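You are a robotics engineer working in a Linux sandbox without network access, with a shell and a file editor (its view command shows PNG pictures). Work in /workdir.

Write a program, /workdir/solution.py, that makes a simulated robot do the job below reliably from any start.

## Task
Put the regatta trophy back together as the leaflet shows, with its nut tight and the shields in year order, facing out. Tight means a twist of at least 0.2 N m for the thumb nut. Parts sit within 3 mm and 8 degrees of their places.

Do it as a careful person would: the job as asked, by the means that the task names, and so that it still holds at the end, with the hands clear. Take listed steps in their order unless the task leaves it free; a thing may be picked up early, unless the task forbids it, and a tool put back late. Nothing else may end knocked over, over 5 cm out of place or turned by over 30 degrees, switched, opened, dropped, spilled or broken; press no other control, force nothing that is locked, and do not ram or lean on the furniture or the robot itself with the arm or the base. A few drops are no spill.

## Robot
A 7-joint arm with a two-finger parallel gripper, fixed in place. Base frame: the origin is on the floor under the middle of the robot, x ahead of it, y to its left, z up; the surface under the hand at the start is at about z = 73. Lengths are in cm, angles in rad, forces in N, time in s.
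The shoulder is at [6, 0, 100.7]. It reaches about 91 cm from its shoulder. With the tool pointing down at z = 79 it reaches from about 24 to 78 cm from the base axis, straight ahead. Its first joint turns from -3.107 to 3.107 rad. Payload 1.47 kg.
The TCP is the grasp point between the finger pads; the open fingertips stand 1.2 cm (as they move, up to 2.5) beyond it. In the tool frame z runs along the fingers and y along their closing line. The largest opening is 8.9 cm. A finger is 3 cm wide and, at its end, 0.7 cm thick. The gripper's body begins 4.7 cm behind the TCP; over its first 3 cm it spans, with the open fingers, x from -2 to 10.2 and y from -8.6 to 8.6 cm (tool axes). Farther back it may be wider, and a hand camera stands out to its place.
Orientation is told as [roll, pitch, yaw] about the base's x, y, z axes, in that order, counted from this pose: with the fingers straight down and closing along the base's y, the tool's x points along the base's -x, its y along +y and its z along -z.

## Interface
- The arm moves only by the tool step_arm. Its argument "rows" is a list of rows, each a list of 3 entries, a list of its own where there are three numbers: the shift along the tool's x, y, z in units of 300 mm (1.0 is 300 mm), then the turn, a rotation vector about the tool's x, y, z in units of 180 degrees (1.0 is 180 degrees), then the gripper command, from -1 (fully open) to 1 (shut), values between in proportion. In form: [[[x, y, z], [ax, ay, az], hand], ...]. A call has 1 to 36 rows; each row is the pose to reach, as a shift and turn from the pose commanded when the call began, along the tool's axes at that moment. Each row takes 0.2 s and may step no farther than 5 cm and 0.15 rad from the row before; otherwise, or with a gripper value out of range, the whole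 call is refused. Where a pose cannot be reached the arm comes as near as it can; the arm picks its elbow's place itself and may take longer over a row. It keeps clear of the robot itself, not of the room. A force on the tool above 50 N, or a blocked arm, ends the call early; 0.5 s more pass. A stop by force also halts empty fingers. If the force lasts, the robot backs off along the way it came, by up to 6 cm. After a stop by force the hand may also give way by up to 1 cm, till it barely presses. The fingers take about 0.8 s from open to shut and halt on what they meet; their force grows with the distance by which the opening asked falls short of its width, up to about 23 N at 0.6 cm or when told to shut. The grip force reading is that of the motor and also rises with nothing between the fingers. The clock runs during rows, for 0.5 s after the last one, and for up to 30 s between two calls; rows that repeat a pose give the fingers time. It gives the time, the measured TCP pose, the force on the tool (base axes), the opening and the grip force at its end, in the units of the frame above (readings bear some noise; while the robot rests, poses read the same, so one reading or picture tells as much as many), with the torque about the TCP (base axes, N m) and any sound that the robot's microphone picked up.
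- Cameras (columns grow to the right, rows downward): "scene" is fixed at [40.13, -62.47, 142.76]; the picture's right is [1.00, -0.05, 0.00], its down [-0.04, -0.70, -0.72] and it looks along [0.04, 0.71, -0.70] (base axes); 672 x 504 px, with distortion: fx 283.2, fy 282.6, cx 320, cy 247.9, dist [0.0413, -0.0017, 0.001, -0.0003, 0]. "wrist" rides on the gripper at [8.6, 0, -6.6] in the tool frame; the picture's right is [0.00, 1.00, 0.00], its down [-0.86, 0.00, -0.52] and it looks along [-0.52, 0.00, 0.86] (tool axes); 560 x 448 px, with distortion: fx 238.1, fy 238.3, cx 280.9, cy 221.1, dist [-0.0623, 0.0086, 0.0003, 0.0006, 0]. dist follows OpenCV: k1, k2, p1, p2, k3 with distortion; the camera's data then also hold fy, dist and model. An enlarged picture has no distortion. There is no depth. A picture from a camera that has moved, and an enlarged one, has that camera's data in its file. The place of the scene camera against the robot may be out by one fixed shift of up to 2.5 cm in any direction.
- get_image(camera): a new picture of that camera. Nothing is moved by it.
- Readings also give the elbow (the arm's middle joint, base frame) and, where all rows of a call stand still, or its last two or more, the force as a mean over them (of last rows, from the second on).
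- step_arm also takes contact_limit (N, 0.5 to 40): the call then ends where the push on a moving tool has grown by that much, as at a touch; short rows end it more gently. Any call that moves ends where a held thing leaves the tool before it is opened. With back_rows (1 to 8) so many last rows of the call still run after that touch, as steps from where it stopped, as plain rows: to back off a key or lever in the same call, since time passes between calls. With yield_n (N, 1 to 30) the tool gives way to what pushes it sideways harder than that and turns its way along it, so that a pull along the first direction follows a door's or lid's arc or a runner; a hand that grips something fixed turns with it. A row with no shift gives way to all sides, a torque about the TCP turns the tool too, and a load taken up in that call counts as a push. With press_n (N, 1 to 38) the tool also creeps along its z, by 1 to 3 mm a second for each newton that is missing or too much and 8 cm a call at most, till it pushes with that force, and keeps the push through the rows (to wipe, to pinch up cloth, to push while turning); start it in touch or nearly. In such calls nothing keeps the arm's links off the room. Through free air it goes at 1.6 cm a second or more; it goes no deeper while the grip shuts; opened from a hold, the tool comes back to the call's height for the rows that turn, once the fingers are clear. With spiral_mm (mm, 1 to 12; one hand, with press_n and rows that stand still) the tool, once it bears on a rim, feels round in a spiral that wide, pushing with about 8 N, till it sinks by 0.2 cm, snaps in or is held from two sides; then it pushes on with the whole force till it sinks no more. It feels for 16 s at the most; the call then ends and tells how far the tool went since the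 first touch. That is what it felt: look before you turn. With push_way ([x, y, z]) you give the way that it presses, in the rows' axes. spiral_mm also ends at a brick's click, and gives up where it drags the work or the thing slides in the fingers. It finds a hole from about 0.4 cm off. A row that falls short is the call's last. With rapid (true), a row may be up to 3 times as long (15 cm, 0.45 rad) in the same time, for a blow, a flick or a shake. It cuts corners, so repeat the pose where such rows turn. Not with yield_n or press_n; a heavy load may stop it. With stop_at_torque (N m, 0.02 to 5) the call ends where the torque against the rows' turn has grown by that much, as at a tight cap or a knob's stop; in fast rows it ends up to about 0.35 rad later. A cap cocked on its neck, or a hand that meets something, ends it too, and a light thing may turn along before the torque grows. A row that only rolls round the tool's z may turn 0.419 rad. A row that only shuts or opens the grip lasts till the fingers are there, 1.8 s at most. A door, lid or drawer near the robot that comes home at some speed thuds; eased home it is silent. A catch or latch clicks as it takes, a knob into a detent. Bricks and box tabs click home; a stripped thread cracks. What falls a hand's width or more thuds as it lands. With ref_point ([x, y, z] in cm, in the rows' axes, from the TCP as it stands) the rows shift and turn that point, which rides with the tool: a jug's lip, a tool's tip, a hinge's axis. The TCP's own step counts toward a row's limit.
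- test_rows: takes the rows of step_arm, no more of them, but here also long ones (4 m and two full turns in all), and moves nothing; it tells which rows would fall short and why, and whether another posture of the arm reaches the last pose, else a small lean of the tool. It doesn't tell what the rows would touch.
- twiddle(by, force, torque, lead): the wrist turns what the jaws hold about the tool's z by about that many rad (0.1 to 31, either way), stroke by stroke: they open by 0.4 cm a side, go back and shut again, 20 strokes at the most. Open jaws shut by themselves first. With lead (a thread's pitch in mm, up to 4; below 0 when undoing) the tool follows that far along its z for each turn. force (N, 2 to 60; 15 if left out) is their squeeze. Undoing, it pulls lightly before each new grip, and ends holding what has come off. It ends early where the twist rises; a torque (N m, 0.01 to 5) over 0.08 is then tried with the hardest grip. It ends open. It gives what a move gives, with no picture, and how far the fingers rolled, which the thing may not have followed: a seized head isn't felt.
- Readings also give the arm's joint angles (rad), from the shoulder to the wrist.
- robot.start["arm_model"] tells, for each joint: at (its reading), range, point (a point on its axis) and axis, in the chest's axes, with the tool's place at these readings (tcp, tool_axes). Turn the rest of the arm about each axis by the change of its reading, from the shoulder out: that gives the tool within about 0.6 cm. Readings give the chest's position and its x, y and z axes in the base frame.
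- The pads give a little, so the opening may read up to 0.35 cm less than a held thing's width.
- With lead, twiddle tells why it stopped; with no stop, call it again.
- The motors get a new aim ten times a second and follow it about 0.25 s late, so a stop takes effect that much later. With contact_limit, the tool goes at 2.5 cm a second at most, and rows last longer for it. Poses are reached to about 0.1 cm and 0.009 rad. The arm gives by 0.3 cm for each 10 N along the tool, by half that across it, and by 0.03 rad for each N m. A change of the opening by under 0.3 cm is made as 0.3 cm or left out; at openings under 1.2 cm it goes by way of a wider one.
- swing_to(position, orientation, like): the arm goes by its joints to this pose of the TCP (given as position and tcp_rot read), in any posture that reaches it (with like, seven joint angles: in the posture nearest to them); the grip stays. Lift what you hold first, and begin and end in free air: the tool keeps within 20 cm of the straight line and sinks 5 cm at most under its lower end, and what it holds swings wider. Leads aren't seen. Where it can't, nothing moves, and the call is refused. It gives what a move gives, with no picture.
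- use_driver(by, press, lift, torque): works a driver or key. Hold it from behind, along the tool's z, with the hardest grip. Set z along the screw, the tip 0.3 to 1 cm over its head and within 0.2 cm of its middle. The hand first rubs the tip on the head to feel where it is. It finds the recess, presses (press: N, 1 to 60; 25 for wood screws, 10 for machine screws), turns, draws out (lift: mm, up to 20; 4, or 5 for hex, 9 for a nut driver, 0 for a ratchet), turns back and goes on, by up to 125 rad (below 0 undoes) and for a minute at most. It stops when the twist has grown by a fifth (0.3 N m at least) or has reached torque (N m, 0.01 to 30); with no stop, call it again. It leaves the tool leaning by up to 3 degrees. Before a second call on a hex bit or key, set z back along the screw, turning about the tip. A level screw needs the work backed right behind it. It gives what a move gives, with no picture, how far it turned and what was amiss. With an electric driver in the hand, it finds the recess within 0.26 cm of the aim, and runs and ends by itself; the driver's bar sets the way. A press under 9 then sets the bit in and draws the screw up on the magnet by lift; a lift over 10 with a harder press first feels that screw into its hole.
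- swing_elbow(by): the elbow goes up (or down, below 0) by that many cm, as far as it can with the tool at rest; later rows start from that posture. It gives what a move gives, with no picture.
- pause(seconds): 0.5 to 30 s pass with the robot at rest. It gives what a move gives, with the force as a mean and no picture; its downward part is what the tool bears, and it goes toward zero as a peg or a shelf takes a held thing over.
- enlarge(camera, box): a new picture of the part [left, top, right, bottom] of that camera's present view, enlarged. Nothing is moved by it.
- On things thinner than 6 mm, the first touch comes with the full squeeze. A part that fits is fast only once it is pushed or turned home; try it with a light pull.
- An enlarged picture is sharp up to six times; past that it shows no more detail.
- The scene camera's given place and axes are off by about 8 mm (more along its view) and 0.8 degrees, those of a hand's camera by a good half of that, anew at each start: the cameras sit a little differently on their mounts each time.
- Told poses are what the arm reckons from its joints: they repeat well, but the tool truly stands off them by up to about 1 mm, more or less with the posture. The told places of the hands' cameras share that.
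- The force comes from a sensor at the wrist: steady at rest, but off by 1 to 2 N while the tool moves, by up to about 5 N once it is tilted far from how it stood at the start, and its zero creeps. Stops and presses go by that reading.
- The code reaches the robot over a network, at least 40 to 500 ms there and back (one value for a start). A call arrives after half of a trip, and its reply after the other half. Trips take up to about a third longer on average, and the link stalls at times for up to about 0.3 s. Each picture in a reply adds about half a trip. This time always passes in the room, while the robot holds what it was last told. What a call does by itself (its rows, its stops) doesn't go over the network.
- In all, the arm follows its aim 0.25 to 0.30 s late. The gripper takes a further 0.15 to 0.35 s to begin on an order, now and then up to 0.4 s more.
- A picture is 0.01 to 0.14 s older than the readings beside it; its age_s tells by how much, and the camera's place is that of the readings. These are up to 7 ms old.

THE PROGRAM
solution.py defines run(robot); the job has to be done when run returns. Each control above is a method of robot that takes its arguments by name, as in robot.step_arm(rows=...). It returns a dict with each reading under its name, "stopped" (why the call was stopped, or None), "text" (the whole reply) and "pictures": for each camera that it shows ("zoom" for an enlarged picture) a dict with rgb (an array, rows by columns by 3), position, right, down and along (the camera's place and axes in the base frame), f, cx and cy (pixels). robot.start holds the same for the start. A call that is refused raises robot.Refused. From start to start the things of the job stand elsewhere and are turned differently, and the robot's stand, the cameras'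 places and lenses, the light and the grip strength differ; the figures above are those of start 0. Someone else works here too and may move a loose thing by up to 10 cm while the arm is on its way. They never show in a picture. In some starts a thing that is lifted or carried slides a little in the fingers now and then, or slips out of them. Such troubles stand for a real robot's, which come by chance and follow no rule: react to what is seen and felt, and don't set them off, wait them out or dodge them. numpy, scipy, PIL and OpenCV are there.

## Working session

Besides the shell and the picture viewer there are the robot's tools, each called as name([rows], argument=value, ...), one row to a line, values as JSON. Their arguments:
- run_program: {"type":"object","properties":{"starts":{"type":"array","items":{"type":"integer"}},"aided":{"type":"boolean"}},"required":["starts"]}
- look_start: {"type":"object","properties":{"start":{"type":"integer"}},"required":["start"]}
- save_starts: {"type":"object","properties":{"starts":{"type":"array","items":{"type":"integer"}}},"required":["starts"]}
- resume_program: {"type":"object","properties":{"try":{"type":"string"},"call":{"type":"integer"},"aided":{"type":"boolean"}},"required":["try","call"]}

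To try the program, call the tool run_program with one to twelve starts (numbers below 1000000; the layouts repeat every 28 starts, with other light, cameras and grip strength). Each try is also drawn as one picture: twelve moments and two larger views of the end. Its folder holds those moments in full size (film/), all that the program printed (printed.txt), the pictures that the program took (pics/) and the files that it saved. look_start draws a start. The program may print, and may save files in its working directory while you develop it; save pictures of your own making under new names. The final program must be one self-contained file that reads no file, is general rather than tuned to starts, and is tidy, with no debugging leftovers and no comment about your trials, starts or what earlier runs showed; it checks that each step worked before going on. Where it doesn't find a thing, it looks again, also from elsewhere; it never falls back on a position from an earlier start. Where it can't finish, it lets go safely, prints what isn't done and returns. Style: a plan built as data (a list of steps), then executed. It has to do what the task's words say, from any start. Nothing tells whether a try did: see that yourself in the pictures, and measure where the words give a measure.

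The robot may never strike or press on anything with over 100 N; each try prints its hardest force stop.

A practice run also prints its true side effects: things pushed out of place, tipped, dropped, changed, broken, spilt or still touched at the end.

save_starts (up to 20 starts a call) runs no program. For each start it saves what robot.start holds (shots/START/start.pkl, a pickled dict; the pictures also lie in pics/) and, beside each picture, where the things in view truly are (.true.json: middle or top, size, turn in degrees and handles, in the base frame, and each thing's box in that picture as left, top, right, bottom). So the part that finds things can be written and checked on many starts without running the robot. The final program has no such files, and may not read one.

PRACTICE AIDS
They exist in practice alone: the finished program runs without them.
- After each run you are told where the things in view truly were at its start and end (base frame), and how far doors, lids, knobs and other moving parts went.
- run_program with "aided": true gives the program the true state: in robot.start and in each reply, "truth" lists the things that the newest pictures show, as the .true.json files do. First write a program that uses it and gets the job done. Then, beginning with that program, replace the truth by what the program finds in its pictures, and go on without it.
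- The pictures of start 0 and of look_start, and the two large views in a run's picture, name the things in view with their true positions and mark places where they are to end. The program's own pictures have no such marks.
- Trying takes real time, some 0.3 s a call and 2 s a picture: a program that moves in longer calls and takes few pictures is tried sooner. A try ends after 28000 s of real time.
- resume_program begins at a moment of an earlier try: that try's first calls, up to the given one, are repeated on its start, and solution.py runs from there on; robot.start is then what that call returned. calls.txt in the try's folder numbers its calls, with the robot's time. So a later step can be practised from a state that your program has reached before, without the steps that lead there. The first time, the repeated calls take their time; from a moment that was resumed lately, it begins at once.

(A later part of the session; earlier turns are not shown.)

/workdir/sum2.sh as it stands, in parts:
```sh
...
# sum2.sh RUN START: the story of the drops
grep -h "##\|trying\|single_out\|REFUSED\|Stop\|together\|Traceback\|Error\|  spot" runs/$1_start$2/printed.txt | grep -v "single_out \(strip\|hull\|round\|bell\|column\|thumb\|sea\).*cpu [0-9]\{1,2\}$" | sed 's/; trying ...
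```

run_program(starts=[3,7,10,18], aided=true)

```text
start 3: the program ran to its end; ended at 5117 s after 2456 calls; force stops 0; side effects: none; picture: runs/029_start3/film.png
truly, at the start (base frame, cm): trophy plinth middle [43.7, 38.8, 80.2], turned -49.0 degrees; round tier middle [35.5, 68.8, 73.9], turned -111.0 degrees; bell foot middle [16.6, 70.8, 73.8], turned 101.0 degrees; column middle [21.7, 62.8, 74.3], turned -64.0 degrees; sea disc middle [29.7, 50.0, 73.6], turned -173.0 degrees; boat hull middle [14.3, 35.3, 74.3], turned 128.0 degrees; mainsail middle [58.9, 24.9, 83.0], turned -43.0 degrees; jib sail middle [67.0, 17.3, 81.3], turned -43.0 degrees; rudder middle [58.0, 17.6, 76.2], turned -43.0 degrees; year shield middle [50.4, 9.0, 76.0], turned -38.0 degrees; year shield middle [37.1, 19.3, 76.0], turned -38.0 degrees; year shield middle [54.8, 5.6, 76.0], turned -38.0 degrees; year shield middle [45.9, 12.4, 76.0], turned -38.0 degrees; year shield middle [41.5, 15.9, 76.0], turned -38.0 degrees; thumb nut middle [30.8, 23.7, 73.7], turned -86.0 degrees; shield strip middle [45.9, 12.4, 74.0], turned -38.0 degrees
truly, at the end (base frame, cm): trophy plinth middle [43.7, 38.8, 80.2], turned -49.0 degrees; round tier middle [35.5, 68.8, 73.9], turned -111.0 degrees; bell foot middle [16.6, 70.8, 73.8], turned 101.0 degrees; column middle [21.7, 62.8, 74.3], turned -64.0 degrees; sea disc middle [29.7, 50.0, 73.6], turned -173.0 degrees; boat hull middle [14.3, 35.3, 74.3], turned 128.0 degrees; mainsail middle [53.0, 29.3, 77.4], turned -157.0 degrees; jib sail middle [67.0, 17.3, 81.3], turned -43.0 degrees; rudder middle [55.5, 12.1, 74.2], turned 94.0 degrees; year shield middle [50.4, 9.0, 76.0], turned -38.0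 degrees; year shield middle [37.1, 19.3, 76.0], turned -38.0 degrees; year shield middle [54.8, 5.6, 76.0], turned -38.0 degrees; year shield middle [45.9, 12.4, 76.0], turned -38.0 degrees; year shield middle [41.5, 15.9, 76.0], turned -38.0 degrees; thumb nut middle [30.8, 23.7, 73.7], turned -86.0 degrees; leaflet middle [65.3, 46.8, 86.3], turned -48.0 degrees

start 7: the program ran to its end; ended at 3043 s after 1639 calls; force stops 0; side effects: trophy jib on the floor; picture: runs/029_start7/film.png
truly, at the start (base frame, cm): trophy plinth middle [37.4, 39.6, 80.2], turned -45.0 degrees; round tier middle [19.8, 71.5, 73.9], turned 177.0 degrees; bell foot middle [16.6, 60.5, 73.8], turned -127.0 degrees; column middle [14.8, 53.3, 74.3], turned 6.0 degrees; sea disc middle [19.1, 41.9, 73.6], turned -29.0 degrees; boat hull middle [7.9, 37.7, 74.3], turned -45.0 degrees; mainsail middle [52.0, 23.8, 83.0], turned -42.0 degrees; jib sail middle [60.3, 16.4, 81.3], turned -42.0 degrees; rudder middle [51.3, 16.4, 76.2], turned -42.0 degrees; year shield middle [34.6, 20.1, 76.0], turned -46.0 degrees; year shield middle [22.9, 32.1, 76.0], turned -46.0 degrees; year shield middle [38.5, 16.1, 76.0], turned -46.0 degrees; year shield middle [30.7, 24.1, 76.0], turned -46.0 degrees; year shield middle [26.8, 28.1, 76.0], turned -46.0 degrees; thumb nut middle [3.2, 68.8, 73.7], turned 33.0 degrees; shield strip middle [30.7, 24.1, 74.0], turned -46.0 degrees
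truly, at the end (base frame, cm): trophy plinth middle [33.9, 45.9, 80.2], turned -45.0 degrees; round tier middle [19.8, 71.5, 73.9], turned 177.0 degrees; bell foot middle [16.6, 60.5, 73.8], turned -127.0 degrees; column middle [14.8, 53.3, 74.3], turned 6.0 degrees; sea disc middle [19.1, 41.9, 73.6], turned -29.0 degrees; boat hull middle [7.9, 37.7, 74.3], turned -45.0 degrees; mainsail middle [-6.9, 61.1, 73.4], turned 106.0 degrees; rudder middle [51.2, 16.4, 76.2], turned -42.0 degrees; year shield middle [34.6, 20.1, 76.0], turned -46.0 degrees; year shield middle [22.9, 32.1, 76.0], turned -46.0 degrees; year shield middle [38.5, 16.1, 76.0], turned -46.0 degrees; year shield middle [30.7, 24.1, 76.0], turned -46.0 degrees; year shield middle [26.8, 28.1, 76.0], turned -46.0 degrees; thumb nut middle [3.2, 68.8, 73.7], turned 33.0 degrees; red lead middle [-14.1, 69.7, 73.3]; red plug middle [-0.8, 73.1, 73.6], turned -53.0 degrees

start 10: the program ran to its end; ended at 1670 s after 805 calls; force stops 0; side effects: none; picture: runs/029_start10/film.png
truly, at the start (base frame, cm): trophy plinth middle [60.3, -22.0, 80.2], turned 79.0 degrees; round tier middle [52.4, -1.1, 73.9], turned 84.0 degrees; bell foot middle [63.9, -4.2, 73.8], turned -36.0 degrees; column middle [77.5, 6.3, 74.3], turned 141.0 degrees; sea disc middle [57.6, 14.4, 73.6], turned -8.0 degrees; boat hull middle [40.8, -6.4, 74.3], turned -101.0 degrees; mainsail middle [61.4, -50.0, 83.0], turned -64.0 degrees; jib sail middle [66.3, -60.0, 81.3], turned -64.0 degrees; rudder middle [57.9, -56.5, 76.2], turned -64.0 degrees; year shield middle [38.9, -47.4, 76.0], turned -96.0 degrees; year shield middle [40.6, -30.6, 76.0], turned -96.0 degrees; year shield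 middle [38.3, -52.9, 76.0], turned -96.0 degrees; year shield middle [39.4, -41.8, 76.0], turned -96.0 degrees; year shield middle [40.0, -36.2, 76.0], turned -96.0 degrees; thumb nut middle [72.0, 0.1, 73.7], turned 104.0 degrees; red plug middle [56.0, 22.2, 73.6], turned -90.0 degrees
truly, at the end (base frame, cm): trophy plinth middle [60.3, -22.0, 80.2], turned 79.0 degrees; round tier middle [52.4, -1.1, 73.9], turned 84.0 degrees; bell foot middle [63.9, -4.2, 73.8], turned -36.0 degrees; column middle [77.5, 6.3, 74.3], turned 141.0 degrees; sea disc middle [57.6, 14.4, 73.6], turned -8.0 degrees; boat hull middle [40.8, -6.4, 74.3], turned -101.0 degrees; mainsail middle [71.4, -45.8, 75.0], turned 136.0 degrees; jib sail middle [46.9, -22.0, 73.3], turned 119.0 degrees; rudder middle [57.6, -56.1, 76.2], turned -64.0 degrees; year shield middle [38.9, -47.4, 76.0], turned -96.0 degrees; year shield middle [40.6, -30.6, 76.0], turned -96.0 degrees; year shield middle [38.3, -52.9, 76.0], turned -96.0 degrees; year shield middle [39.4, -41.8, 76.0], turned -96.0 degrees; year shield middle [40.0, -36.2, 76.0], turned -96.0 degrees; thumb nut middle [72.0, 0.1, 73.7], turned 104.0 degrees; red lead middle [44.3, 28.0, 73.3]

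start 18: the program ran to its end; ended at 2267 s after 1262 calls; force stops 1, the hardest at 50 N; side effects: trophy jib on the floor; picture: runs/029_start18/film.png
truly, at the start (base frame, cm): trophy plinth middle [53.3, 46.6, 80.2], turned 122.0 degrees; round tier middle [30.8, 63.9, 73.9], turned -138.0 degrees; bell foot middle [42.7, 65.8, 73.8], turned -42.0 degrees; column middle [42.6, 40.2, 74.3], turned -170.0 degrees; sea disc middle [23.6, 71.4, 73.6], turned 113.0 degrees; boat hull middle [25.0, 57.5, 74.3], turned -42.0 degrees; mainsail middle [64.6, 27.0, 83.0], turned -40.0 degrees; jib sail middle [73.1, 19.9, 81.3], turned -40.0 degrees; rudder middle [64.1, 19.6, 76.2], turned -40.0 degrees; year shield middle [56.4, 15.9, 76.0], turned -35.0 degrees; year shield middle [42.6, 25.5, 76.0], turned -35.0 degrees; year shield middle [61.0, 12.8, 76.0], turned -35.0 degrees; year shield middle [51.8, 19.1, 76.0], turned -35.0 degrees; year shield middle [47.2, 22.3, 76.0], turned -35.0 degrees; thumb nut middle [38.7, 33.7, 73.7], turned -174.0 degrees; shield strip middle [51.8, 19.1, 74.0], turned -35.0 degrees
truly, at the end (base frame, cm): trophy plinth middle [53.3, 46.6, 80.2], turned 122.0 degrees; round tier middle [30.8, 63.9, 73.9], turned -138.0 degrees; bell foot middle [42.7, 65.8, 73.8], turned -42.0 degrees; column middle [42.6, 40.2, 74.3], turned -170.0 degrees; sea disc middle [23.6, 71.4, 73.6], turned 113.0 degrees; boat hull middle [25.0, 57.5, 74.3], turned -42.0 degrees; mainsail middle [25.6, 33.7, 73.1], turned -136.0 degrees; jib sail middle [-3.7, 34.4, 0.3], turned -82.0 degrees; rudder middle [64.1, 19.6, 76.2], turned -40.0 degrees; year shield middle [56.4, 15.9, 76.0], turned -35.0 degrees;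 year shield middle [42.6, 25.5, 76.0], turned -35.0 degrees; year shield middle [61.0, 12.8, 76.0], turned -35.0 degrees; year shield middle [51.8, 19.1, 76.0], turned -35.0 degrees; year shield middle [47.2, 22.3, 76.0], turned -35.0 degrees; thumb nut middle [38.7, 33.7, 73.7], turned -174.0 degrees; shield strip middle [51.8, 19.1, 74.0], turned -35.0 degrees
```

```bash
cd /workdir; sed -i 's/|  spot" runs/|  spot\\|  grip w" runs/; s/s\/  spot \\(\[A-Za-z\]\*\\)/s\/  grip w \\([0-9.]*\\) lean \\([-0-9]*\\).*\/g\\1 \\2\/; s\/ REFUSED.*\/REF\/; s\/.*not between the fingers\/NB\/; &/' sum2.sh; cat sum2.sh | cut -c1-420; for s in 3 7 10 18; do echo "=== $s"; ./sum2.sh 029 $s 640; done
```

```text
#!/bin/bash
# sum2.sh RUN START: the story of the drops
grep -h "##\|trying\|single_out\|REFUSED\|Stop\|together\|Traceback\|Error\|  spot\|  grip w" runs/$1_start$2/printed.txt | grep -v "single_out \(strip\|hull\|round\|bell\|column\|thumb\|sea\).*cpu [0-9]\{1,2\}$" | sed 's/; trying again//; s/ cpu [0-9]*//; s/ shield//; s/single_out [a-z]*/SO/; s/  grip w \([0-9.]*\) lean \([-0-9]*\).*/g\1 \2/; s/ REFUSED.*/REF/; s/.*not between the fingers/NB/; s/  spot \([A-Za-z]*\)
=== 3
g1.0 0| 
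##  rudder [52.5 22.2 85.4]|slip | SO F 0.37| SO F 0.32| SO T [54.6 11.3 74.6] [-0.48 -0.87 0.1 ] 0.8|DRAG| SO F 0.17| SO F 0.25| SO T [54.9 11.5 74.4] [-0.43 -0.9 0.1 ] 0.82|DRAG| SO F 0.31| SO F 0.29| SO T [55.4 12. 74.4] [-0.35 -0.93 0.1 ] 0.8|the rudder offers no grip| SO F 0.27| SO F 0.26| SO T [55.3 12. 74.4] [-0.35 -0.93 0.1 ] 0.79|the rudder offers no grip| SO F 0.18| SO F 0.24| SO T [55.3 12. 74.3] [-0.35 -0.93 0.11] 0.8|the rudder offers no grip| SO F 0.32| SO F 0.27| SO T [55.3 12. 74.3] [-0.35 -0.93 0.11] 0.79|the rudder offers no grip| SO F 0.31| SO F 0.28| SO T [55.4 12. 74.4] [-0.36 -0.93 0.11] 0.81|the rudder offers 
##  jib [48.9 33.8 87.1]|slip | SO F 0.35| SO T [49. 33.7 82.6] [0. -0. 1.] 0.82|g0.3 0|>block 0| ## OK jib|g0.3 -2| 
##  mainsail [49.9 35.5 88.1]|slip | SO F 0.28| SO F 0.4| SO F -0.08| REF| REF| SO F 0.34| SO F 0.34| SO F 0.33| ## GAVE UP the mainsail is nowhere to be seen|

=== 7
the pictures of the plinth do not agree|g1.0 0| 
##  rudder [41.4 34. 84.5]|slip | SO F 0.3| SO T [41.5 33.9 76. ] [-0. -0.01 1. ] 0.76|g1.0 0|>block 0| ## OK rudder|g0.3 0| 
##  jib [50.1 31.5 89. ]|slip | SO F 0.25| SO F 0.23| SO T [47. 37.9 73.4] [-0. -1. -0.03] 0.68|g4.4 -34|NB| SO F 0.63| SO T [46.9 37.7 73.3] [0.06 -1. -0.04] 0.66|g5.9 45|NB| SO T [45.5 37. 73.3] [0.06 -1. -0.04] 0.67|g5.9 0|>None 3|g4.4 -35|NB| SO F 0.64| SO T [2.6 52.5 73.3] [0.06 -1. -0.04] 0.65|g4.4 -35|NB| SO F 0.64| REF| SO F 0.19| SO T [-0.6 51.6 73.5] [-0.02 -1. -0.03] 0.67|g4.4 -34|NB| SO F 0.12| REF| REF| REF| SO F 0.24| SO T [-3.4 50.3 73.5] [-0.02 -1. -0.03] 0.66|g4.4 -34|NB| REF| REF| REF| SO F 0.62| REF| REF| REF| REF| REF| REF| REF| REF| REF| REF| REF| SO F 0.29| REF| REF| REF| REF| SO T [-6.3 48.4 73.4] [-0.02 -1. -
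##  mainsail [35.3 37.4 90.1]|slip | SO T [38.6 29.4 73.4] [-0.03 1. -0.01] 0.79|g6.8 0|>None 0|g6.2 55|NB| REF| SO T [-5.6 58.4 73.4] [-0.03 1. -0.01] 0.78|g6.2 55|NB|Traceback (most recent call last):| try: plain_carry(job, step); print(" ## OK", name)|KeyError: 'yaw'|

=== 10
g1.0 25| 
##  rudder [61.3 -32.2 82.9]|slip | SO F 0.41| SO T [61.4 -32.2 79.3] [-0. -0. 1.] 0.74|g1.0 15|>block 15| ## OK rudder|g0.3 45| 
##  jib [58.8 -33.1 88. ]|slip | SO T [62. -41.8 73.4] [0.05 1. -0.04] 0.73|g5.9 0|>None 3|g5.9 0|>None 2|g5.9 0|>None 5|g5.9 0|>None 4|g5.9 0|>None 2|g5.9 0|>None 3|g5.9 0|>None 4|g5.9 0|>None 3|g5.9 0|>None 2|g5.9 0|>None 1|g5.9 0|>None 2|g5.9 0|>None 4| ## GAVE UP |g0.3 13| 
##  mainsail [61.3 -35.8 88.4]|slip | SO F 0.27| SO F 0.26| SO F 0.33| SO F 0.41| SO F 0.27| SO F 0.28| ## GAVE UP the mainsail is nowhere to be seen|

=== 18
g1.0 0| 
##  rudder [57.4 40.7 85.6]|slip | SO F 0.26| SO T [57.6 40.8 79.3] [-0.01 -0. 1. ] 0.72|g1.0 0|>block 0| ## OK rudder|g0.3 15| 
##  jib [61.8 38.6 88.2]|slip | SO T [71.8 31.8 73.3] [0.06 1. -0.04] 0.68|g1.6 0|>None 4|g4.4 -35|NB| SO T [34.9 37.9 73.3] [0.06 1. -0.04] 0.7|g4.3 45|NB| SO T [36.7 35.4 73.3] [0.06 1. -0.04] 0.72|g5.9 0|>None 1|g4.3 45|not where it was| SO T [24.4 44.7 73.3] [0.06 1. -0.04] 0.69|g4.4 -35|NB| SO T [23.7 44.1 73.3] [0.06 1. -0.04] 0.69|g4.4 -35|NB| SO T [22.4 41. 73.4] [0.06 1. -0.04] 0.72|g4.4 -35|NB| SO T [22.2 42.3 73.4] [0.06 1. -0.04] 0.72|g4.4 -35|NB| SO T [20.1 39.7 73.3] [0.06 1. -0.04] 0.7|g4.4 -35|NB| SO F 0.29| SO F 0.15| REF| REF| SO F 0.19| SO F 0.3| SO F 0.31| SO F 0.44| ## GAVE UP the jib is nowhere to be seen|g0.3 
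##  mainsail [58.8 42. 89.6]|slip | SO T [65.5 34.8 73.3] [-0.03 -1. -0.01] 0.68|g1.4 26|>None 27|g6.3 -35|NB| SO T [29.7 37.9 73.3] [-0.03 -1. -0.01] 0.78|g6.3 -35|NB| SO T [28.1 36.2 73.3] [-0.03 -1. -0.01] 0.75|g6.3 -35|NB| SO T [25.6 33.8 73.3] [-0.03 -1. -0.01] 0.69|g6.3 -35|not where it was| SO T [25.6 33.8 73.3] [-0.03 -1. -0.01] 0.69|g6.3 -35|not where it was| SO T [25.6 33.8 73.3] [-0.03 -1. -0.01] 0.7|g6.3 -35|not where it was| SO T [25.6 33.8 73.3] [-0.03 -1. -0.01] 0.69|g6.3 -35|not where it was| SO T [25.6 33.8 73.3] [-0.03 -1. -0.01] 0.7|g6.3 -35|not where it was| SO T [25.6 33.8 73.3] [-0.03 -1. -0.01] 0.68|g6.3 -35|n
```

```bash
cd /workdir; ls; wc -l src/*; cat build.sh
```

```text
__pycache__
base.py
build.sh
dev_arm.py
dev_drop.py
dev_dropset.py
dev_log.py
dev_rig.py
dev_rudder.py
dev_run.py
dev_slide.py
dev_sweep.py
dev_x.py
dump.py
ed.py
lib.py
meas.py
mock.py
montage.py
old
p1.py
p2.py
p3.py
pics
pk.py
runs
shots
solution.py
src
start0
sum.sh
sum2.sh
sum3.sh
t1.py
t10.py
t11.py
t12.py
t13.py
t14.py
t15.py
t16.py
t17.py
t18.py
t19.py
t2.py
t20.py
t21.py
t22.py
t23.py
t24.py
t25.py
t26.py
t27.py
t28.py
t29.py
t3.py
t30.py
t31.py
t32.py
t33.py
t34.py
t35.py
t36.py
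t37.py
t38.py
t39.py
t4.py
t40.py
t41.py
t42.py
t43.py
t44.py
t45.py
t46.py
t47.py
t48.py
t49.py
t5.py
t50.py
t51.py
t52.py
t53.py
t6.py
t7.py
t8.py
t9.py
tmp
  129 src/a_head.py
   65 src/b_arm.py
  110 src/c_shape.py
  221 src/d_parts.py
  225 src/e_view.py
  236 src/f_motion.py
  361 src/g_sight.py
  536 src/h_job.py
 1883 total
#!/bin/bash
cd /workdir; cat src/[a-z]_*.py "$@" > solution.py; python -m py_compile solution.py && wc -l solution.py
```

```bash
cd /workdir; cat src/h_job.py
```

```text
# ---------------------------------------------------------------- the job

# A step puts a part in its seat on a base, or looks.  The stroke is the way from first touch to the seat.
Step = namedtuple("Step", "action part base seat stroke", defaults=(None,) * 4)

PLAN = [
    Step("survey"),
    Step("read", base="strip"),
    Step("slot", "blue shield", "plinth", upright(0.0, -4.5, 3.4), 1.2),  # 2017
    Step("slot", "white shield", "plinth", upright(-4.2, -4.5, 3.4), 1.2),  # 2016
    Step("slot", "red shield", "plinth", upright(-8.4, -4.5, 3.4), 1.2),  # 2015
    Step("slot", "yellow shield", "plinth", upright(4.2, -4.5, 3.4), 1.2),  # 2018
    Step("slot", "green shield", "plinth", upright(8.4, -4.5, 3.4), 1.2),  # 2019
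    Step("proofread", base="plinth"),
    Step("thread", "round tier", "plinth", upright(0, 0.7, 3.4), 11.1),
    Step("thread", "bell foot", "plinth", upright(0, 0.7, 5.2), 9.3),
    Step("thread", "column", "plinth", upright(0, 0.7, 6.8), 7.7),
    Step("thread", "sea disc", "plinth", upright(0, 0.7, 9.4), 5.1),
    Step("thread", "hull", "plinth", upright(0, 0.7, 10.6), 3.9),
    Step("screw", "thumb nut", "plinth", upright(0, 0.7, 13.2), 1.3),
    Step("slot", "rudder", "hull", upright(7.6, 0, 2.6), 4.0),
    Step("slot", "mainsail", "hull", upright(-2.9, 0, 2.6), 2.2),
    Step("slot", "jib", "hull", upright(-6.0, 0, 2.6), 2.2),
    Step("review", base="plinth"),
]
MOUNTS = {step.part: step for step in PLAN if step.part}

# Where a part can be put: a seat on a base, or with no base a pose on the table.  The part is let
# go `short` above it, with the hand leaning by no more than `lean`.
Spot = namedtuple("Spot", "base seat stroke short lean", defaults=(0.0, 0.0, np.inf))

GAPS = (0.2, -0.05)  # the gap that the hand keeps from other things, and the one that it may make do with
TWIST, PITCH = 0.3, 1.0  # the nut's torque in N m, and its thread's lead in mm
ATTEMPTS = 12


def level(T):
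    """A tool pose, rolled about the TCP till the fingers close along a level line, if they nearly do."""
    line = T[:3, 1]
    out = pose(turn=np.cross(line, unit(line * (1, 1, 0))) * (abs(line[2]) < 0.37)) @ T
    out[:3, 3] = T[:3, 3]
    return out


def spins(part):
    """The turns about its own z that leave a part the same."""
    return [upright(yaw=k * np.pi / 8) for k in range(16 if part.kind.round else 1)]


def mishaps(spot):
    """The places in which a part may end if it is lost at a spot: in it, half way in, or leaning in its mouth."""
    leaning = [pose((0, 0, -0.4), (lean, 0, 0)) @ upright(z=spot.stroke) for lean in (-0.3, 0.3)]
    ways = [np.eye(4), upright(z=spot.stroke / 2), *leaning] if spot.base else [np.eye(4)]
    return [(spot.seat @ way, spot.base) for way in ways]


class Job:
    """Carries out the steps of the plan."""

    def __init__(self, robot):
        self.arm = Arm(robot)
        self.scout = Scout(self.arm)
        self.eye, self.things = self.scout.eye, self.scout.things
        self.grip, self.hold = None, Frame()  # the hold is how far the part is from where the grip would have it
        self.lost, self.hints = [], {}
        self.misses, self.unsure = 0, False  # of the held part: tries to seat it, and whether it may have slid
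        self.tight = False

    # ------------------------------------------------------------ choosing

    def free_ground(self, part):
        """The two places on the table that are best for putting a part down."""
        grid = apply(self.things["leaflet"].pose,
                     [(x, y, 0) for x in range(-36, 31, 3) for y in range(-40, -15, 3)])
        taken = np.vstack([apply(thing.pose, thing.shape.points[::5])
                           for thing in self.arm.things if thing is not part])
        room = np.linalg.norm(grid[:, None, :2] - taken[:, :2], axis=2).min(1) - part.shape.radius
        merit = np.minimum(room, 8) - 0.2 * np.abs([self.arm.linkage.radius(point) - 50 for point in grid])
        first = grid[merit.argmax()]
        return first, grid[np.argmax(merit - 50 * (np.linalg.norm(grid - first, axis=1) < 10))]

    def occupant(self, step):
        """The step of another part that stands in this step's slot; or None."""
        return next((MOUNTS[shield.name] for shield in self.scout.shields
                     if shield.name != step.part and shield.parent is self.things[step.base]
                     and gap_between(shield.local, step.seat)[0] < 2), None)

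    def spots(self, step):
        """Lists of spots for a part: first its seat, then others from which it can be taken anew."""
        part, base = self.things[step.part], self.things[step.base]

        def in_slot(holder, seat):
            return [Spot(holder, seat, step.stroke, short) for short in np.arange(0, step.stroke - 0.55, 0.3)]

        def on_table(rests):
            return [Spot(None, upright(*point[:2], TABLE, yaw) @ pose(-apply(rest, part.shape.middle) * (1, 1, 0))
                         @ rest) for point in self.free_ground(part) for rest in rests
                    for yaw in np.arange(1 if part.kind.round and abs(rest[2, 2]) > 0.9 else 12) * np.pi / 6]

        def free(spot):
            T = Frame(spot.seat, spot.base).pose
            return max(gap_between(T, part.pose)) > 1 and all(
                distance_between(other.shape, other.pose, part.shape, T, 1.0) > 0.15
                for other in self.arm.things if other not in (part, spot.base))

        if step.action == "slot":
            holder, slots = (self.things["strip"], STRIP_SLOTS) if part.kind is SHIELD \
                else (self.things["block"], [RIG[part.name][1]])
            seats = [] if self.occupant(step) else in_slot(base, step.seat)
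            yield seats
            stands = [spot for slot in slots for turn in (np.eye(4), HALF_TURN)
                      for spot in filter(free, in_slot(holder, slot @ turn))]
            yield stands
            yield list(filter(free, in_slot(base, step.seat @ HALF_TURN)))
            grounds = list(filter(free, on_table(part.kind.rests)))
            yield from (self.handy(part, grounds, goals) for goals in (seats, stands))
            yield grounds
        else:
            yield [Spot(base, step.seat, step.stroke, short, 0.06 if step.action == "screw" else np.inf)
                   for short in (0.0, 0.25)]
            yield list(filter(free, on_table(part.kind.rests[:1])))
            yield list(filter(free, on_table(part.kind.rests[1:2])))

    def best_spot(self, part, spots, tool, width, least):
        """The cheapest way to put a part down with the tool at this pose in its frame."""
        options = [(3 * spot.short, raised(Frame(spot.seat @ spin, spot.base).pose, spot.short) @ tool,
                    spot._replace(seat=spot.seat @ spin)) for spot in spots for spin in spins(part)]
        options = [option for option in options if awkwardness(option[1]) < option[2].lean]
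        return self.arm.cheapest(options, opening(width), (part, inverse(tool)), least)

    def best_pick(self, part, T, grip, least):
        """The cheapest way to take a part with this grip, if it is at T."""
        options = [(grip.cost, level(T @ spin @ grip.tool), spin @ grip.tool) for spin in spins(part)]
        return self.arm.cheapest(options, opening(grip.width), (part, inverse(grip.tool)), least)

    def handy(self, part, grounds, goals):
        """The spots on the table from which one grip takes a part on to one of the goals."""
        grips = [grip for grip in part.kind.grips if self.best_spot(part, goals, grip.tool, grip.width, GAPS[0])[1]]
        return [spot for spot in grounds if any(self.best_pick(part, spot.seat, grip, GAPS[0])[1] for grip in grips)]

    def choose_grip(self, step):
        """The grip that best serves both to take a part and to put it down, and the stance for taking it."""
        part = self.things[step.part]
        picks = {}
        for spots in self.spots(step):
            for least in GAPS:
                if least not in picks:
                    picks[least] = [(*self.best_pick(part, part.pose, grip, least), grip) for grip in part.kind.grips]
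                lowest, choice = np.inf, None
                for cost, stance, tool, grip in sorted(picks[least], key=lambda pick: pick[0]):
                    if cost < lowest:
                        cost += self.best_spot(part, spots, grip.tool, grip.width, least)[0]
                    if cost < lowest:
                        lowest, choice = cost, (grip._replace(tool=tool), stance)
                if choice:
                    return choice
        return None, None

    def choose_spot(self, step, skip):
        """The best spot for the held part, but for the first `skip` lists of them, and the stance there."""
        part, hold = self.arm.cargo()
        for spots in islice(self.spots(step), skip, None):
            for least in GAPS:
                _, stance, spot = self.best_spot(part, spots, inverse(hold), self.arm.width, least)
                if stance:
                    return spot, stance
        raise Trouble(f"the {part.name} can be put nowhere")

    # ------------------------------------------------------------ taking

    def surround(self, part, grip, stance):
        """Brings the open fingers round a part, with a look at it before and after."""
        arm, scout, eye = self.arm, self.scout, self.eye
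        arm.set_jaws(opening(grip.width))
        arm.travel(stance)
        if grip.width < THIN:
            eye.centre()
        slack = {part: EDGE_ON} if part.parent and grip.width < THIN else None
        scout.confirm([eye.look(), eye.look(part.corners, 2.5)], part, slack=slack)
        tool = level(part.pose @ grip.tool)
        arm.reach(raised(tool, stance.rise))
        low = underside(fingers(grip.width), tool) < underside(part.shape, part.pose) + 0.3  # so feel for the ground
        stopped = arm.move(raised(tool, -0.7 * low), 0.2 if low else 0.5, contact_limit=4 if low else 6)
        if arm.hand.pose[2, 3] > tool[2, 3] + 0.5:
            scout.confirm([eye.look()], part)
            arm.refused.append(stance.angles)
            raise Trouble(f"the fingers did not get round the {part.name}: {stopped}")
        if stopped:
            arm.rise(0.1 + fingertips(grip.width) - fingertips(arm.width))
        elif low:
            arm.move(tool)
        view = eye.look(part.corners, 2.5)
        if view.shows(part.corners, part).mean() > 0.1:
            scout.confirm([view], part, COARSE[1:], slack)
        if np.linalg.norm((arm.hand.pose - part.pose @ grip.tool)[:2, 3]) > 0.5:
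            raise Trouble(f"the {part.name} has shifted")

    def drag(self, part):
        """Draws a part toward free ground under the shut fingertips, which also lays it flat.

        Tells whether it could try.
        """
        arm, goal, back = self.arm, self.free_ground(part)[0], apply(part.pose, part.shape.points.mean(0))

        def room(way):
            return min(distance_between(other.shape, other.pose, part.shape, raised(pose(way), 0.3) @ part.pose, 6.0)
                       for other in arm.things if other is not part)

        ways = [way for way in circle(5.0, 0, 16) if min(room(way / 4), room(way)) >= min(room(0 * way), 0.5) - 0.05]
        ways.sort(key=lambda way: np.linalg.norm(back + way - goal) - 2 * room(way) - 4 * abs(way @ part.pose[:3, 1]))
        for lean, way, ahead, yaw in product(LEANS, ways[:4], (0, 0.1), np.arange(8) * np.pi / 4):
            T = pinch(*back + ahead * way, 0.0, yaw, lean)
            while distance_between(fingers(0.0), T, part.shape, part.pose, 1.0) < 0:
                T = raised(T, 0.2)
            path = [pose(shift) @ T for shift in (6 * UP, 3 * UP, 0 * UP, way / 2, way, way + 6 * UP)]
            if all(arm.clearance(point, 0.0, skip=part, most=1.0) > GAPS[0] for point in path):
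                stance = arm.posture(T, 6.0, 0.0, part)
                if stance and arm.linkage.ease(arm.linkage.solve(path[4], stance.angles[2], stance.angles)) > 0.1:
                    arm.set_jaws(0.0)
                    arm.travel(stance)
                    arm.move(raised(T, -1.0), 0.15, contact_limit=3)
                    arm.rise(-0.12)
                    arm.move(pose(way) @ arm.hand.pose, 0.2, contact_limit=12)
                    arm.rise(6.0, 0.5)
                    return True
        return False

    def grasp(self, part, grip):
        """Shuts the fingers on a part, and takes it as the arm's load."""
        arm = self.arm
        arm.load_width = grip.width
        arm.set_jaws(0.0)
        if not max(grip.width / 2, grip.width - 0.9) < arm.reading["width"] < opening(grip.width) - 0.2:
            raise Missing(part, "is not between the fingers")
        D = inverse(arm.hand.pose) @ part.pose @ grip.tool
        self.hold.put(pose((D[0, 3], 0, D[2, 3]), (0, turn_of(D)[1], 0)), arm.hand)
        part.put(inverse(grip.tool), self.hold)
        arm.load, arm.load_width, self.grip = part, arm.reading["width"], grip

    def fetch(self, step):
        """Takes a part and lifts it clear."""
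        arm, part = self.arm, self.things[step.part]
        self.hints[part] = mishaps(Spot(part.parent, part.home, step.stroke)) if part.parent else []
        grip, stance = self.choose_grip(step)
        if not grip:
            if part.parent is None and self.drag(part):
                raise Missing(part, "had to be drawn into the open")
            arm.leeway += 2.5
            raise Missing(part, "offers no grip")
        self.surround(part, grip, stance)
        self.grasp(part, grip)
        self.misses, self.unsure = 0, False
        arm.reach(raised(arm.hand.pose, stance.rise), 1.0)
        self.refit_load(self.slides())

    # ------------------------------------------------------------ holding

    def overlap(self):
        """How far the held part reaches up between the fingers."""
        return self.arm.load.corners[:, 2].max() - underside(fingers(self.arm.width), self.arm.hand.pose)

    def slipped(self, depth, turn=0.0):
        """The hold, if the part had slid down and turned between the fingers."""
        return pose(-depth * self.arm.hand.pose[2, :3] * (1, 0, 1), (0, turn, 0)) @ self.hold.local

    def slides(self):
        """The holds that the part may have slid and turned into."""
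        return [self.slipped(depth, turn) for depth in np.arange(0, self.overlap(), 0.2)
                for turn in (0.0, -0.06, 0.06, -0.13, 0.13) if depth < 1.2 or not turn]

    def tilts(self):
        """The holds that the part may have turned into, if its foot is as low as it is believed to be."""
        part, hand = self.arm.load, self.arm.hand.pose
        foot = underside(part.shape, part.pose)
        return [self.slipped(underside(part.shape, hand @ self.slipped(0.0, turn) @ part.local) - foot, turn)
                for turn in np.arange(-0.25, 0.25, 0.1 / (hand[2, 3] - foot))]

    def shifts(self):
        """The holds that the part may be in, if it is upright and as low as it is believed to be."""
        return [self.hold.local @ self.arm.load.local @ upright(x) @ inverse(self.arm.load.local)
                for x in np.arange(-1, 1, 0.1)]

    def refit_load(self, others, doubt=0.27, play=3.0):
        """Finds by sight how the part sits in the fingers: as it did, or beyond doubt near one of the other holds."""
        arm, part, hold = self.arm, self.arm.load, self.hold
        view, home = self.eye.look(part.corners, 1.5), hold.home

        def attempt(start, turning=play):
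            hold.put(start, arm.hand)
            slack = np.multiply(self.grip.slack, (1, 1, 1, 1, turning, 1))
            fit([(view, part)], {hold: slack}, (2.5 * slack[0],) + FINE[1:])
            return view.support(part) + view.support(part, across=True), hold.local, hold.local

        share, _, local = attempt(home, 1.0)
        _, hold.home, hold.local = highest([(share + doubt, home, local), *map(attempt, others * (share < 1.65))])
        self.unsure |= hold.home is not home

    # ------------------------------------------------------------ putting

    def tool_over(self, spot, height, shift=(0, 0)):
        """The tool's pose with the held part this high over a spot."""
        goal = Frame(spot.seat @ upright(*shift), spot.base).pose
        return raised(goal, height) @ inverse(self.arm.cargo()[1])

    def offset(self, spot):
        """Where the held part is, from a spot on a base."""
        return (inverse(spot.base.pose @ spot.seat) @ self.arm.load.pose)[:3, 3]

    def sound(self, spot, rise):
        """Finds by touch, beside the slot, how low the held part hangs, and then by sight where its foot is.

        A shield, which alone is stubby enough to stand by itself, is gripped anew while it stands there.
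        """
        arm, part, grip = self.arm, self.arm.load, self.grip
        beside = max((0, 0.75), (0, -0.75), key=lambda shift: arm.clearance(
            self.tool_over(spot, spot.stroke, shift), arm.width, skip=part))
        arm.reach(self.tool_over(spot, rise), 1.0)
        arm.reach(self.tool_over(spot, rise, beside))
        arm.move(self.tool_over(spot, spot.stroke - 3, beside), 0.2, contact_limit=3)
        self.hold.put(self.slipped(self.offset(spot)[2] - spot.stroke), arm.hand)
        anew = part.kind is SHIELD
        if anew:
            arm.load = None
            part.put(part.pose)
            arm.set_jaws(grip.width + 0.85)
            arm.move(part.pose @ grip.tool, 0.3, contact_limit=4)
            self.grasp(part, grip)
        arm.rise(1.2)
        self.refit_load(self.shifts() if anew else self.tilts(), doubt=0.05, play=1.0)

    def line_up(self, spot, stance):
        """Brings the held part over the mouth of a seat, by sight of both."""
        arm, scout, part, base = self.arm, self.scout, self.arm.load, spot.base.chain[-1]
        scout.confirm([self.eye.look(base.corners, 1.0)], base)
        arm.reach(self.tool_over(spot, spot.short + stance.rise))
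        if arm.move(self.tool_over(spot, spot.stroke + 1.5), 0.5, contact_limit=6):
            self.unsure = True
            arm.rise(1.5)
        self.refit_load(self.slides())
        scout.confirm([self.eye.look(part.corners, 3.5)], base, (0.25,) + FINE)
        if self.grip.width < THIN and (self.unsure or self.misses):
            self.sound(spot, spot.short + stance.rise)
        if arm.clearance(self.tool_over(spot, spot.short), opening(arm.width), skip=part, most=1.0) < GAPS[1] - 0.15:
            raise Trouble(f"the {part.name} has slid too far for this stance")
        arm.reach(self.tool_over(spot, spot.stroke + 1.2), 0.25, contact_limit=6)

    def insert(self, spot):
        """Lowers the held part into its seat, feeling round for the way where it sticks."""
        arm, shift = self.arm, (0, 0)
        stopped = arm.move(self.tool_over(spot, spot.stroke - 0.5), 0.12, contact_limit=7)
        for _ in range(4):
            if not stopped:
                arm.move(self.tool_over(spot, spot.short, shift), 0.25, contact_limit=7)
            before = self.offset(spot)[2]
            if before < spot.short + 0.4:
                return
            if before > spot.stroke + 0.3 and self.grip.width < THIN:
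                break  # it hangs lower than was thought
            caught = arm.call("step_arm", rows=[[[0, 0, 0], [0, 0, 0], 1.0]] * 3, press_n=6,
                              spiral_mm=min(3 + self.misses, 6), push_way=list(-arm.hand.pose[2, :3]))
            stopped, (*shift, height) = None, self.offset(spot)
            if caught and before - 0.15 < height < min(spot.stroke - 0.3, spot.short + 1.3):
                return  # it is home, and sits lower in the fingers than was thought
            if height < -0.7 or not caught and height > before - 0.7 and height > spot.short + 0.4:
                break
        raise Trouble(f"the {arm.load.name} does not go in")

    def tighten(self, nut):
        """Turns the nut between the fingers down its thread till it is tight."""
        arm = self.arm
        arm.load, arm.jaws, arm.load_width = None, 1.0, nut.kind.grips[0].width
        for _ in range(6):
            stopped = arm.call("twiddle", by=20, torque=TWIST, lead=PITCH)
            if stopped:
                break
        self.tight = "rose to the torque" in (stopped or "")

    def leave(self, part, spot, rise):
        """Lets go of a part, goes up, and looks whether it sits as it should."""
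        arm, scout = self.arm, self.scout
        arm.load, seat = None, spot.seat @ part.kind.sag if spot.base else spot.seat
        part.put(seat, spot.base)
        arm.set_jaws(opening(arm.load_width))
        arm.reach(raised(arm.hand.pose, rise), 1.0)
        slack = {part: LET_GO} if spot.base else None
        with suppress(Missing):
            scout.confirm([self.eye.look(part.corners, 2.5)], part, slack=slack)
            if not spot.base or self.sits(part, spot.seat):
                return
        part.put(seat, spot.base)
        scout.confirm(self.eye.look_round(part.middle, 24, part.corners, 3.0), part, slack=slack)
        if spot.base and not self.sits(part, spot.seat):
            part.put(part.local, spot.base)

    def deliver(self, skip):
        """Puts the held part in its seat or, if it cannot go there as it is held, down for a new grip."""
        arm, part = self.arm, self.arm.load
        step = MOUNTS[part.name]
        spot, stance = self.choose_spot(step, skip)
        self.hints[part] += mishaps(spot)
        arm.travel(stance)
        try:
            if spot.base is None:
                self.refit_load(self.slides())
                arm.move(self.tool_over(spot, -0.3), 0.25, contact_limit=3)
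            elif step.action == "screw":
                self.line_up(spot, stance)
                arm.move(self.tool_over(spot, 0.0), 0.1, contact_limit=3)
                part.put(raised(spot.seat, self.offset(spot)[2]), spot.base)
                self.tighten(part)
            else:
                self.line_up(spot, stance)
                self.insert(spot)
        except Trouble as trouble:
            self.misses += not isinstance(trouble, Missing)
            raise
        self.leave(part, spot, stance.rise)

    def retighten(self, step):
        """Takes hold of the nut where it sits on its stud, and turns it on."""
        part = self.things[step.part]
        grip = part.kind.grips[0]
        part.put(raised(step.seat, part.local[2, 3] - step.seat[2, 3]), part.parent)
        _, stance, tool = self.best_pick(part, part.pose, grip, GAPS[1])
        if not stance:
            raise Trouble("the nut is out of reach")
        self.surround(part, grip._replace(tool=tool), stance)
        self.tighten(part)
        self.leave(part, Spot(part.parent, step.seat), stance.rise)

    # ------------------------------------------------------------ checking

    @staticmethod
    def sits(part, seat):
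        shift, turn = gap_between(seat, part.local)
        return shift < 0.28 and (np.arccos(min(part.local[2, 2], 1.0)) if part.kind.round else turn) < 0.13

    def done(self, step):
        part = self.things[step.part]
        return (part.parent is self.things[step.base] and part not in self.lost and self.sits(part, step.seat)
                and (self.tight or step.action != "screw"))

    def proofread(self, base):
        """Reads the shields on the trophy, and puts right those that are out of order or face inward."""
        steps = [MOUNTS[name] for name in ENAMELS]
        if all(map(self.mount, steps)):
            self.scout.read_row(base)
        return all(map(self.done, steps))

    def review(self, base):
        """Looks the whole trophy over, and puts back what has come out of its slot."""
        steps = [step for step in PLAN if step.action == "slot"]
        if not all(map(self.mount, steps)):
            return False
        whole = np.vstack([thing.corners for thing in self.scout.group(base)])
        views = self.eye.look_round(apply(base.pose, (0, 0, 12)), 38, whole, 1.0)
        self.scout.confirm(views, base)
        for part in (self.things[step.part] for step in steps):
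            close = support(views, [part]) < SEEN and self.eye.look_round(part.middle, 28, part.corners, 3.0)
            if close:
                self.scout.confirm(close, part)
        return True

    # ------------------------------------------------------------ carrying out

    def mount(self, step):
        """Does what a part needs next on its way to its seat.  Tells whether it is there."""
        if self.done(step):
            return True
        if step.action == "screw" and self.things[step.part].parent is self.things[step.base]:
            self.retighten(step)
        else:
            if not self.arm.load:
                self.fetch(self.occupant(step) or step)
            self.deliver(int(self.misses % 4 == 3))
        return self.done(step)

    def attempt(self, step):
        """Has one go at a step.  Tells whether it is done."""
        while self.lost:
            self.scout.seek(self.lost[-1], self.hints.get(self.lost[-1], ()))
            self.lost.pop()
        if step.part:
            return self.mount(step)
        if step.action == "survey":
            return self.scout.survey()
        look = {"read": self.scout.read_row, "proofread": self.proofread, "review": self.review}[step.action]
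        return look(self.things[step.base])

    def carry_out(self, step):
        """Works at a step till it is done; after a mishap, backs off and goes on from how things are."""
        shaken = False
        self.arm.refused, self.arm.leeway = [], 0.0
        for _ in range(ATTEMPTS):
            try:
                if shaken:
                    self.arm.retreat()
                shaken = False
                if self.attempt(step):
                    return
            except Trouble as trouble:
                print(f"{trouble}; trying again")
                shaken = True
                if isinstance(trouble, Missing) and trouble.thing not in self.lost:
                    self.lost.append(trouble.thing)
        raise Defeat(f"too many attempts to {step.action} the {step.part or step.base or 'table'} have failed")

    def let_go(self):
        """Puts down what the hand holds, and takes the hand clear."""
        arm = self.arm
        for task in (arm.retreat, lambda: arm.load and self.deliver(1), self.lower_load, arm.retreat,
                     lambda: arm.rise(8)):
            try:
                task()
            except Trouble as trouble:
                print(trouble)

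    def lower_load(self):
        """Lowers a held part till it touches something, and lets it stand there."""
        arm, part = self.arm, self.arm.load
        if part:
            arm.move(raised(arm.hand.pose, TABLE - part.corners[:, 2].min()), 0.5, contact_limit=4)
            part.put(part.pose)
            arm.load = None


def run(robot):
    job = Job(robot)
    try:
        for step in PLAN:
            job.carry_out(step)
    except Defeat as defeat:
        print(f"Stopping: {defeat}.")
        job.let_go()
    undone = [name for name, step in MOUNTS.items() if not job.done(step)]
    print(f"Not done: {', '.join(undone)}." if undone else "The trophy is together.")
```

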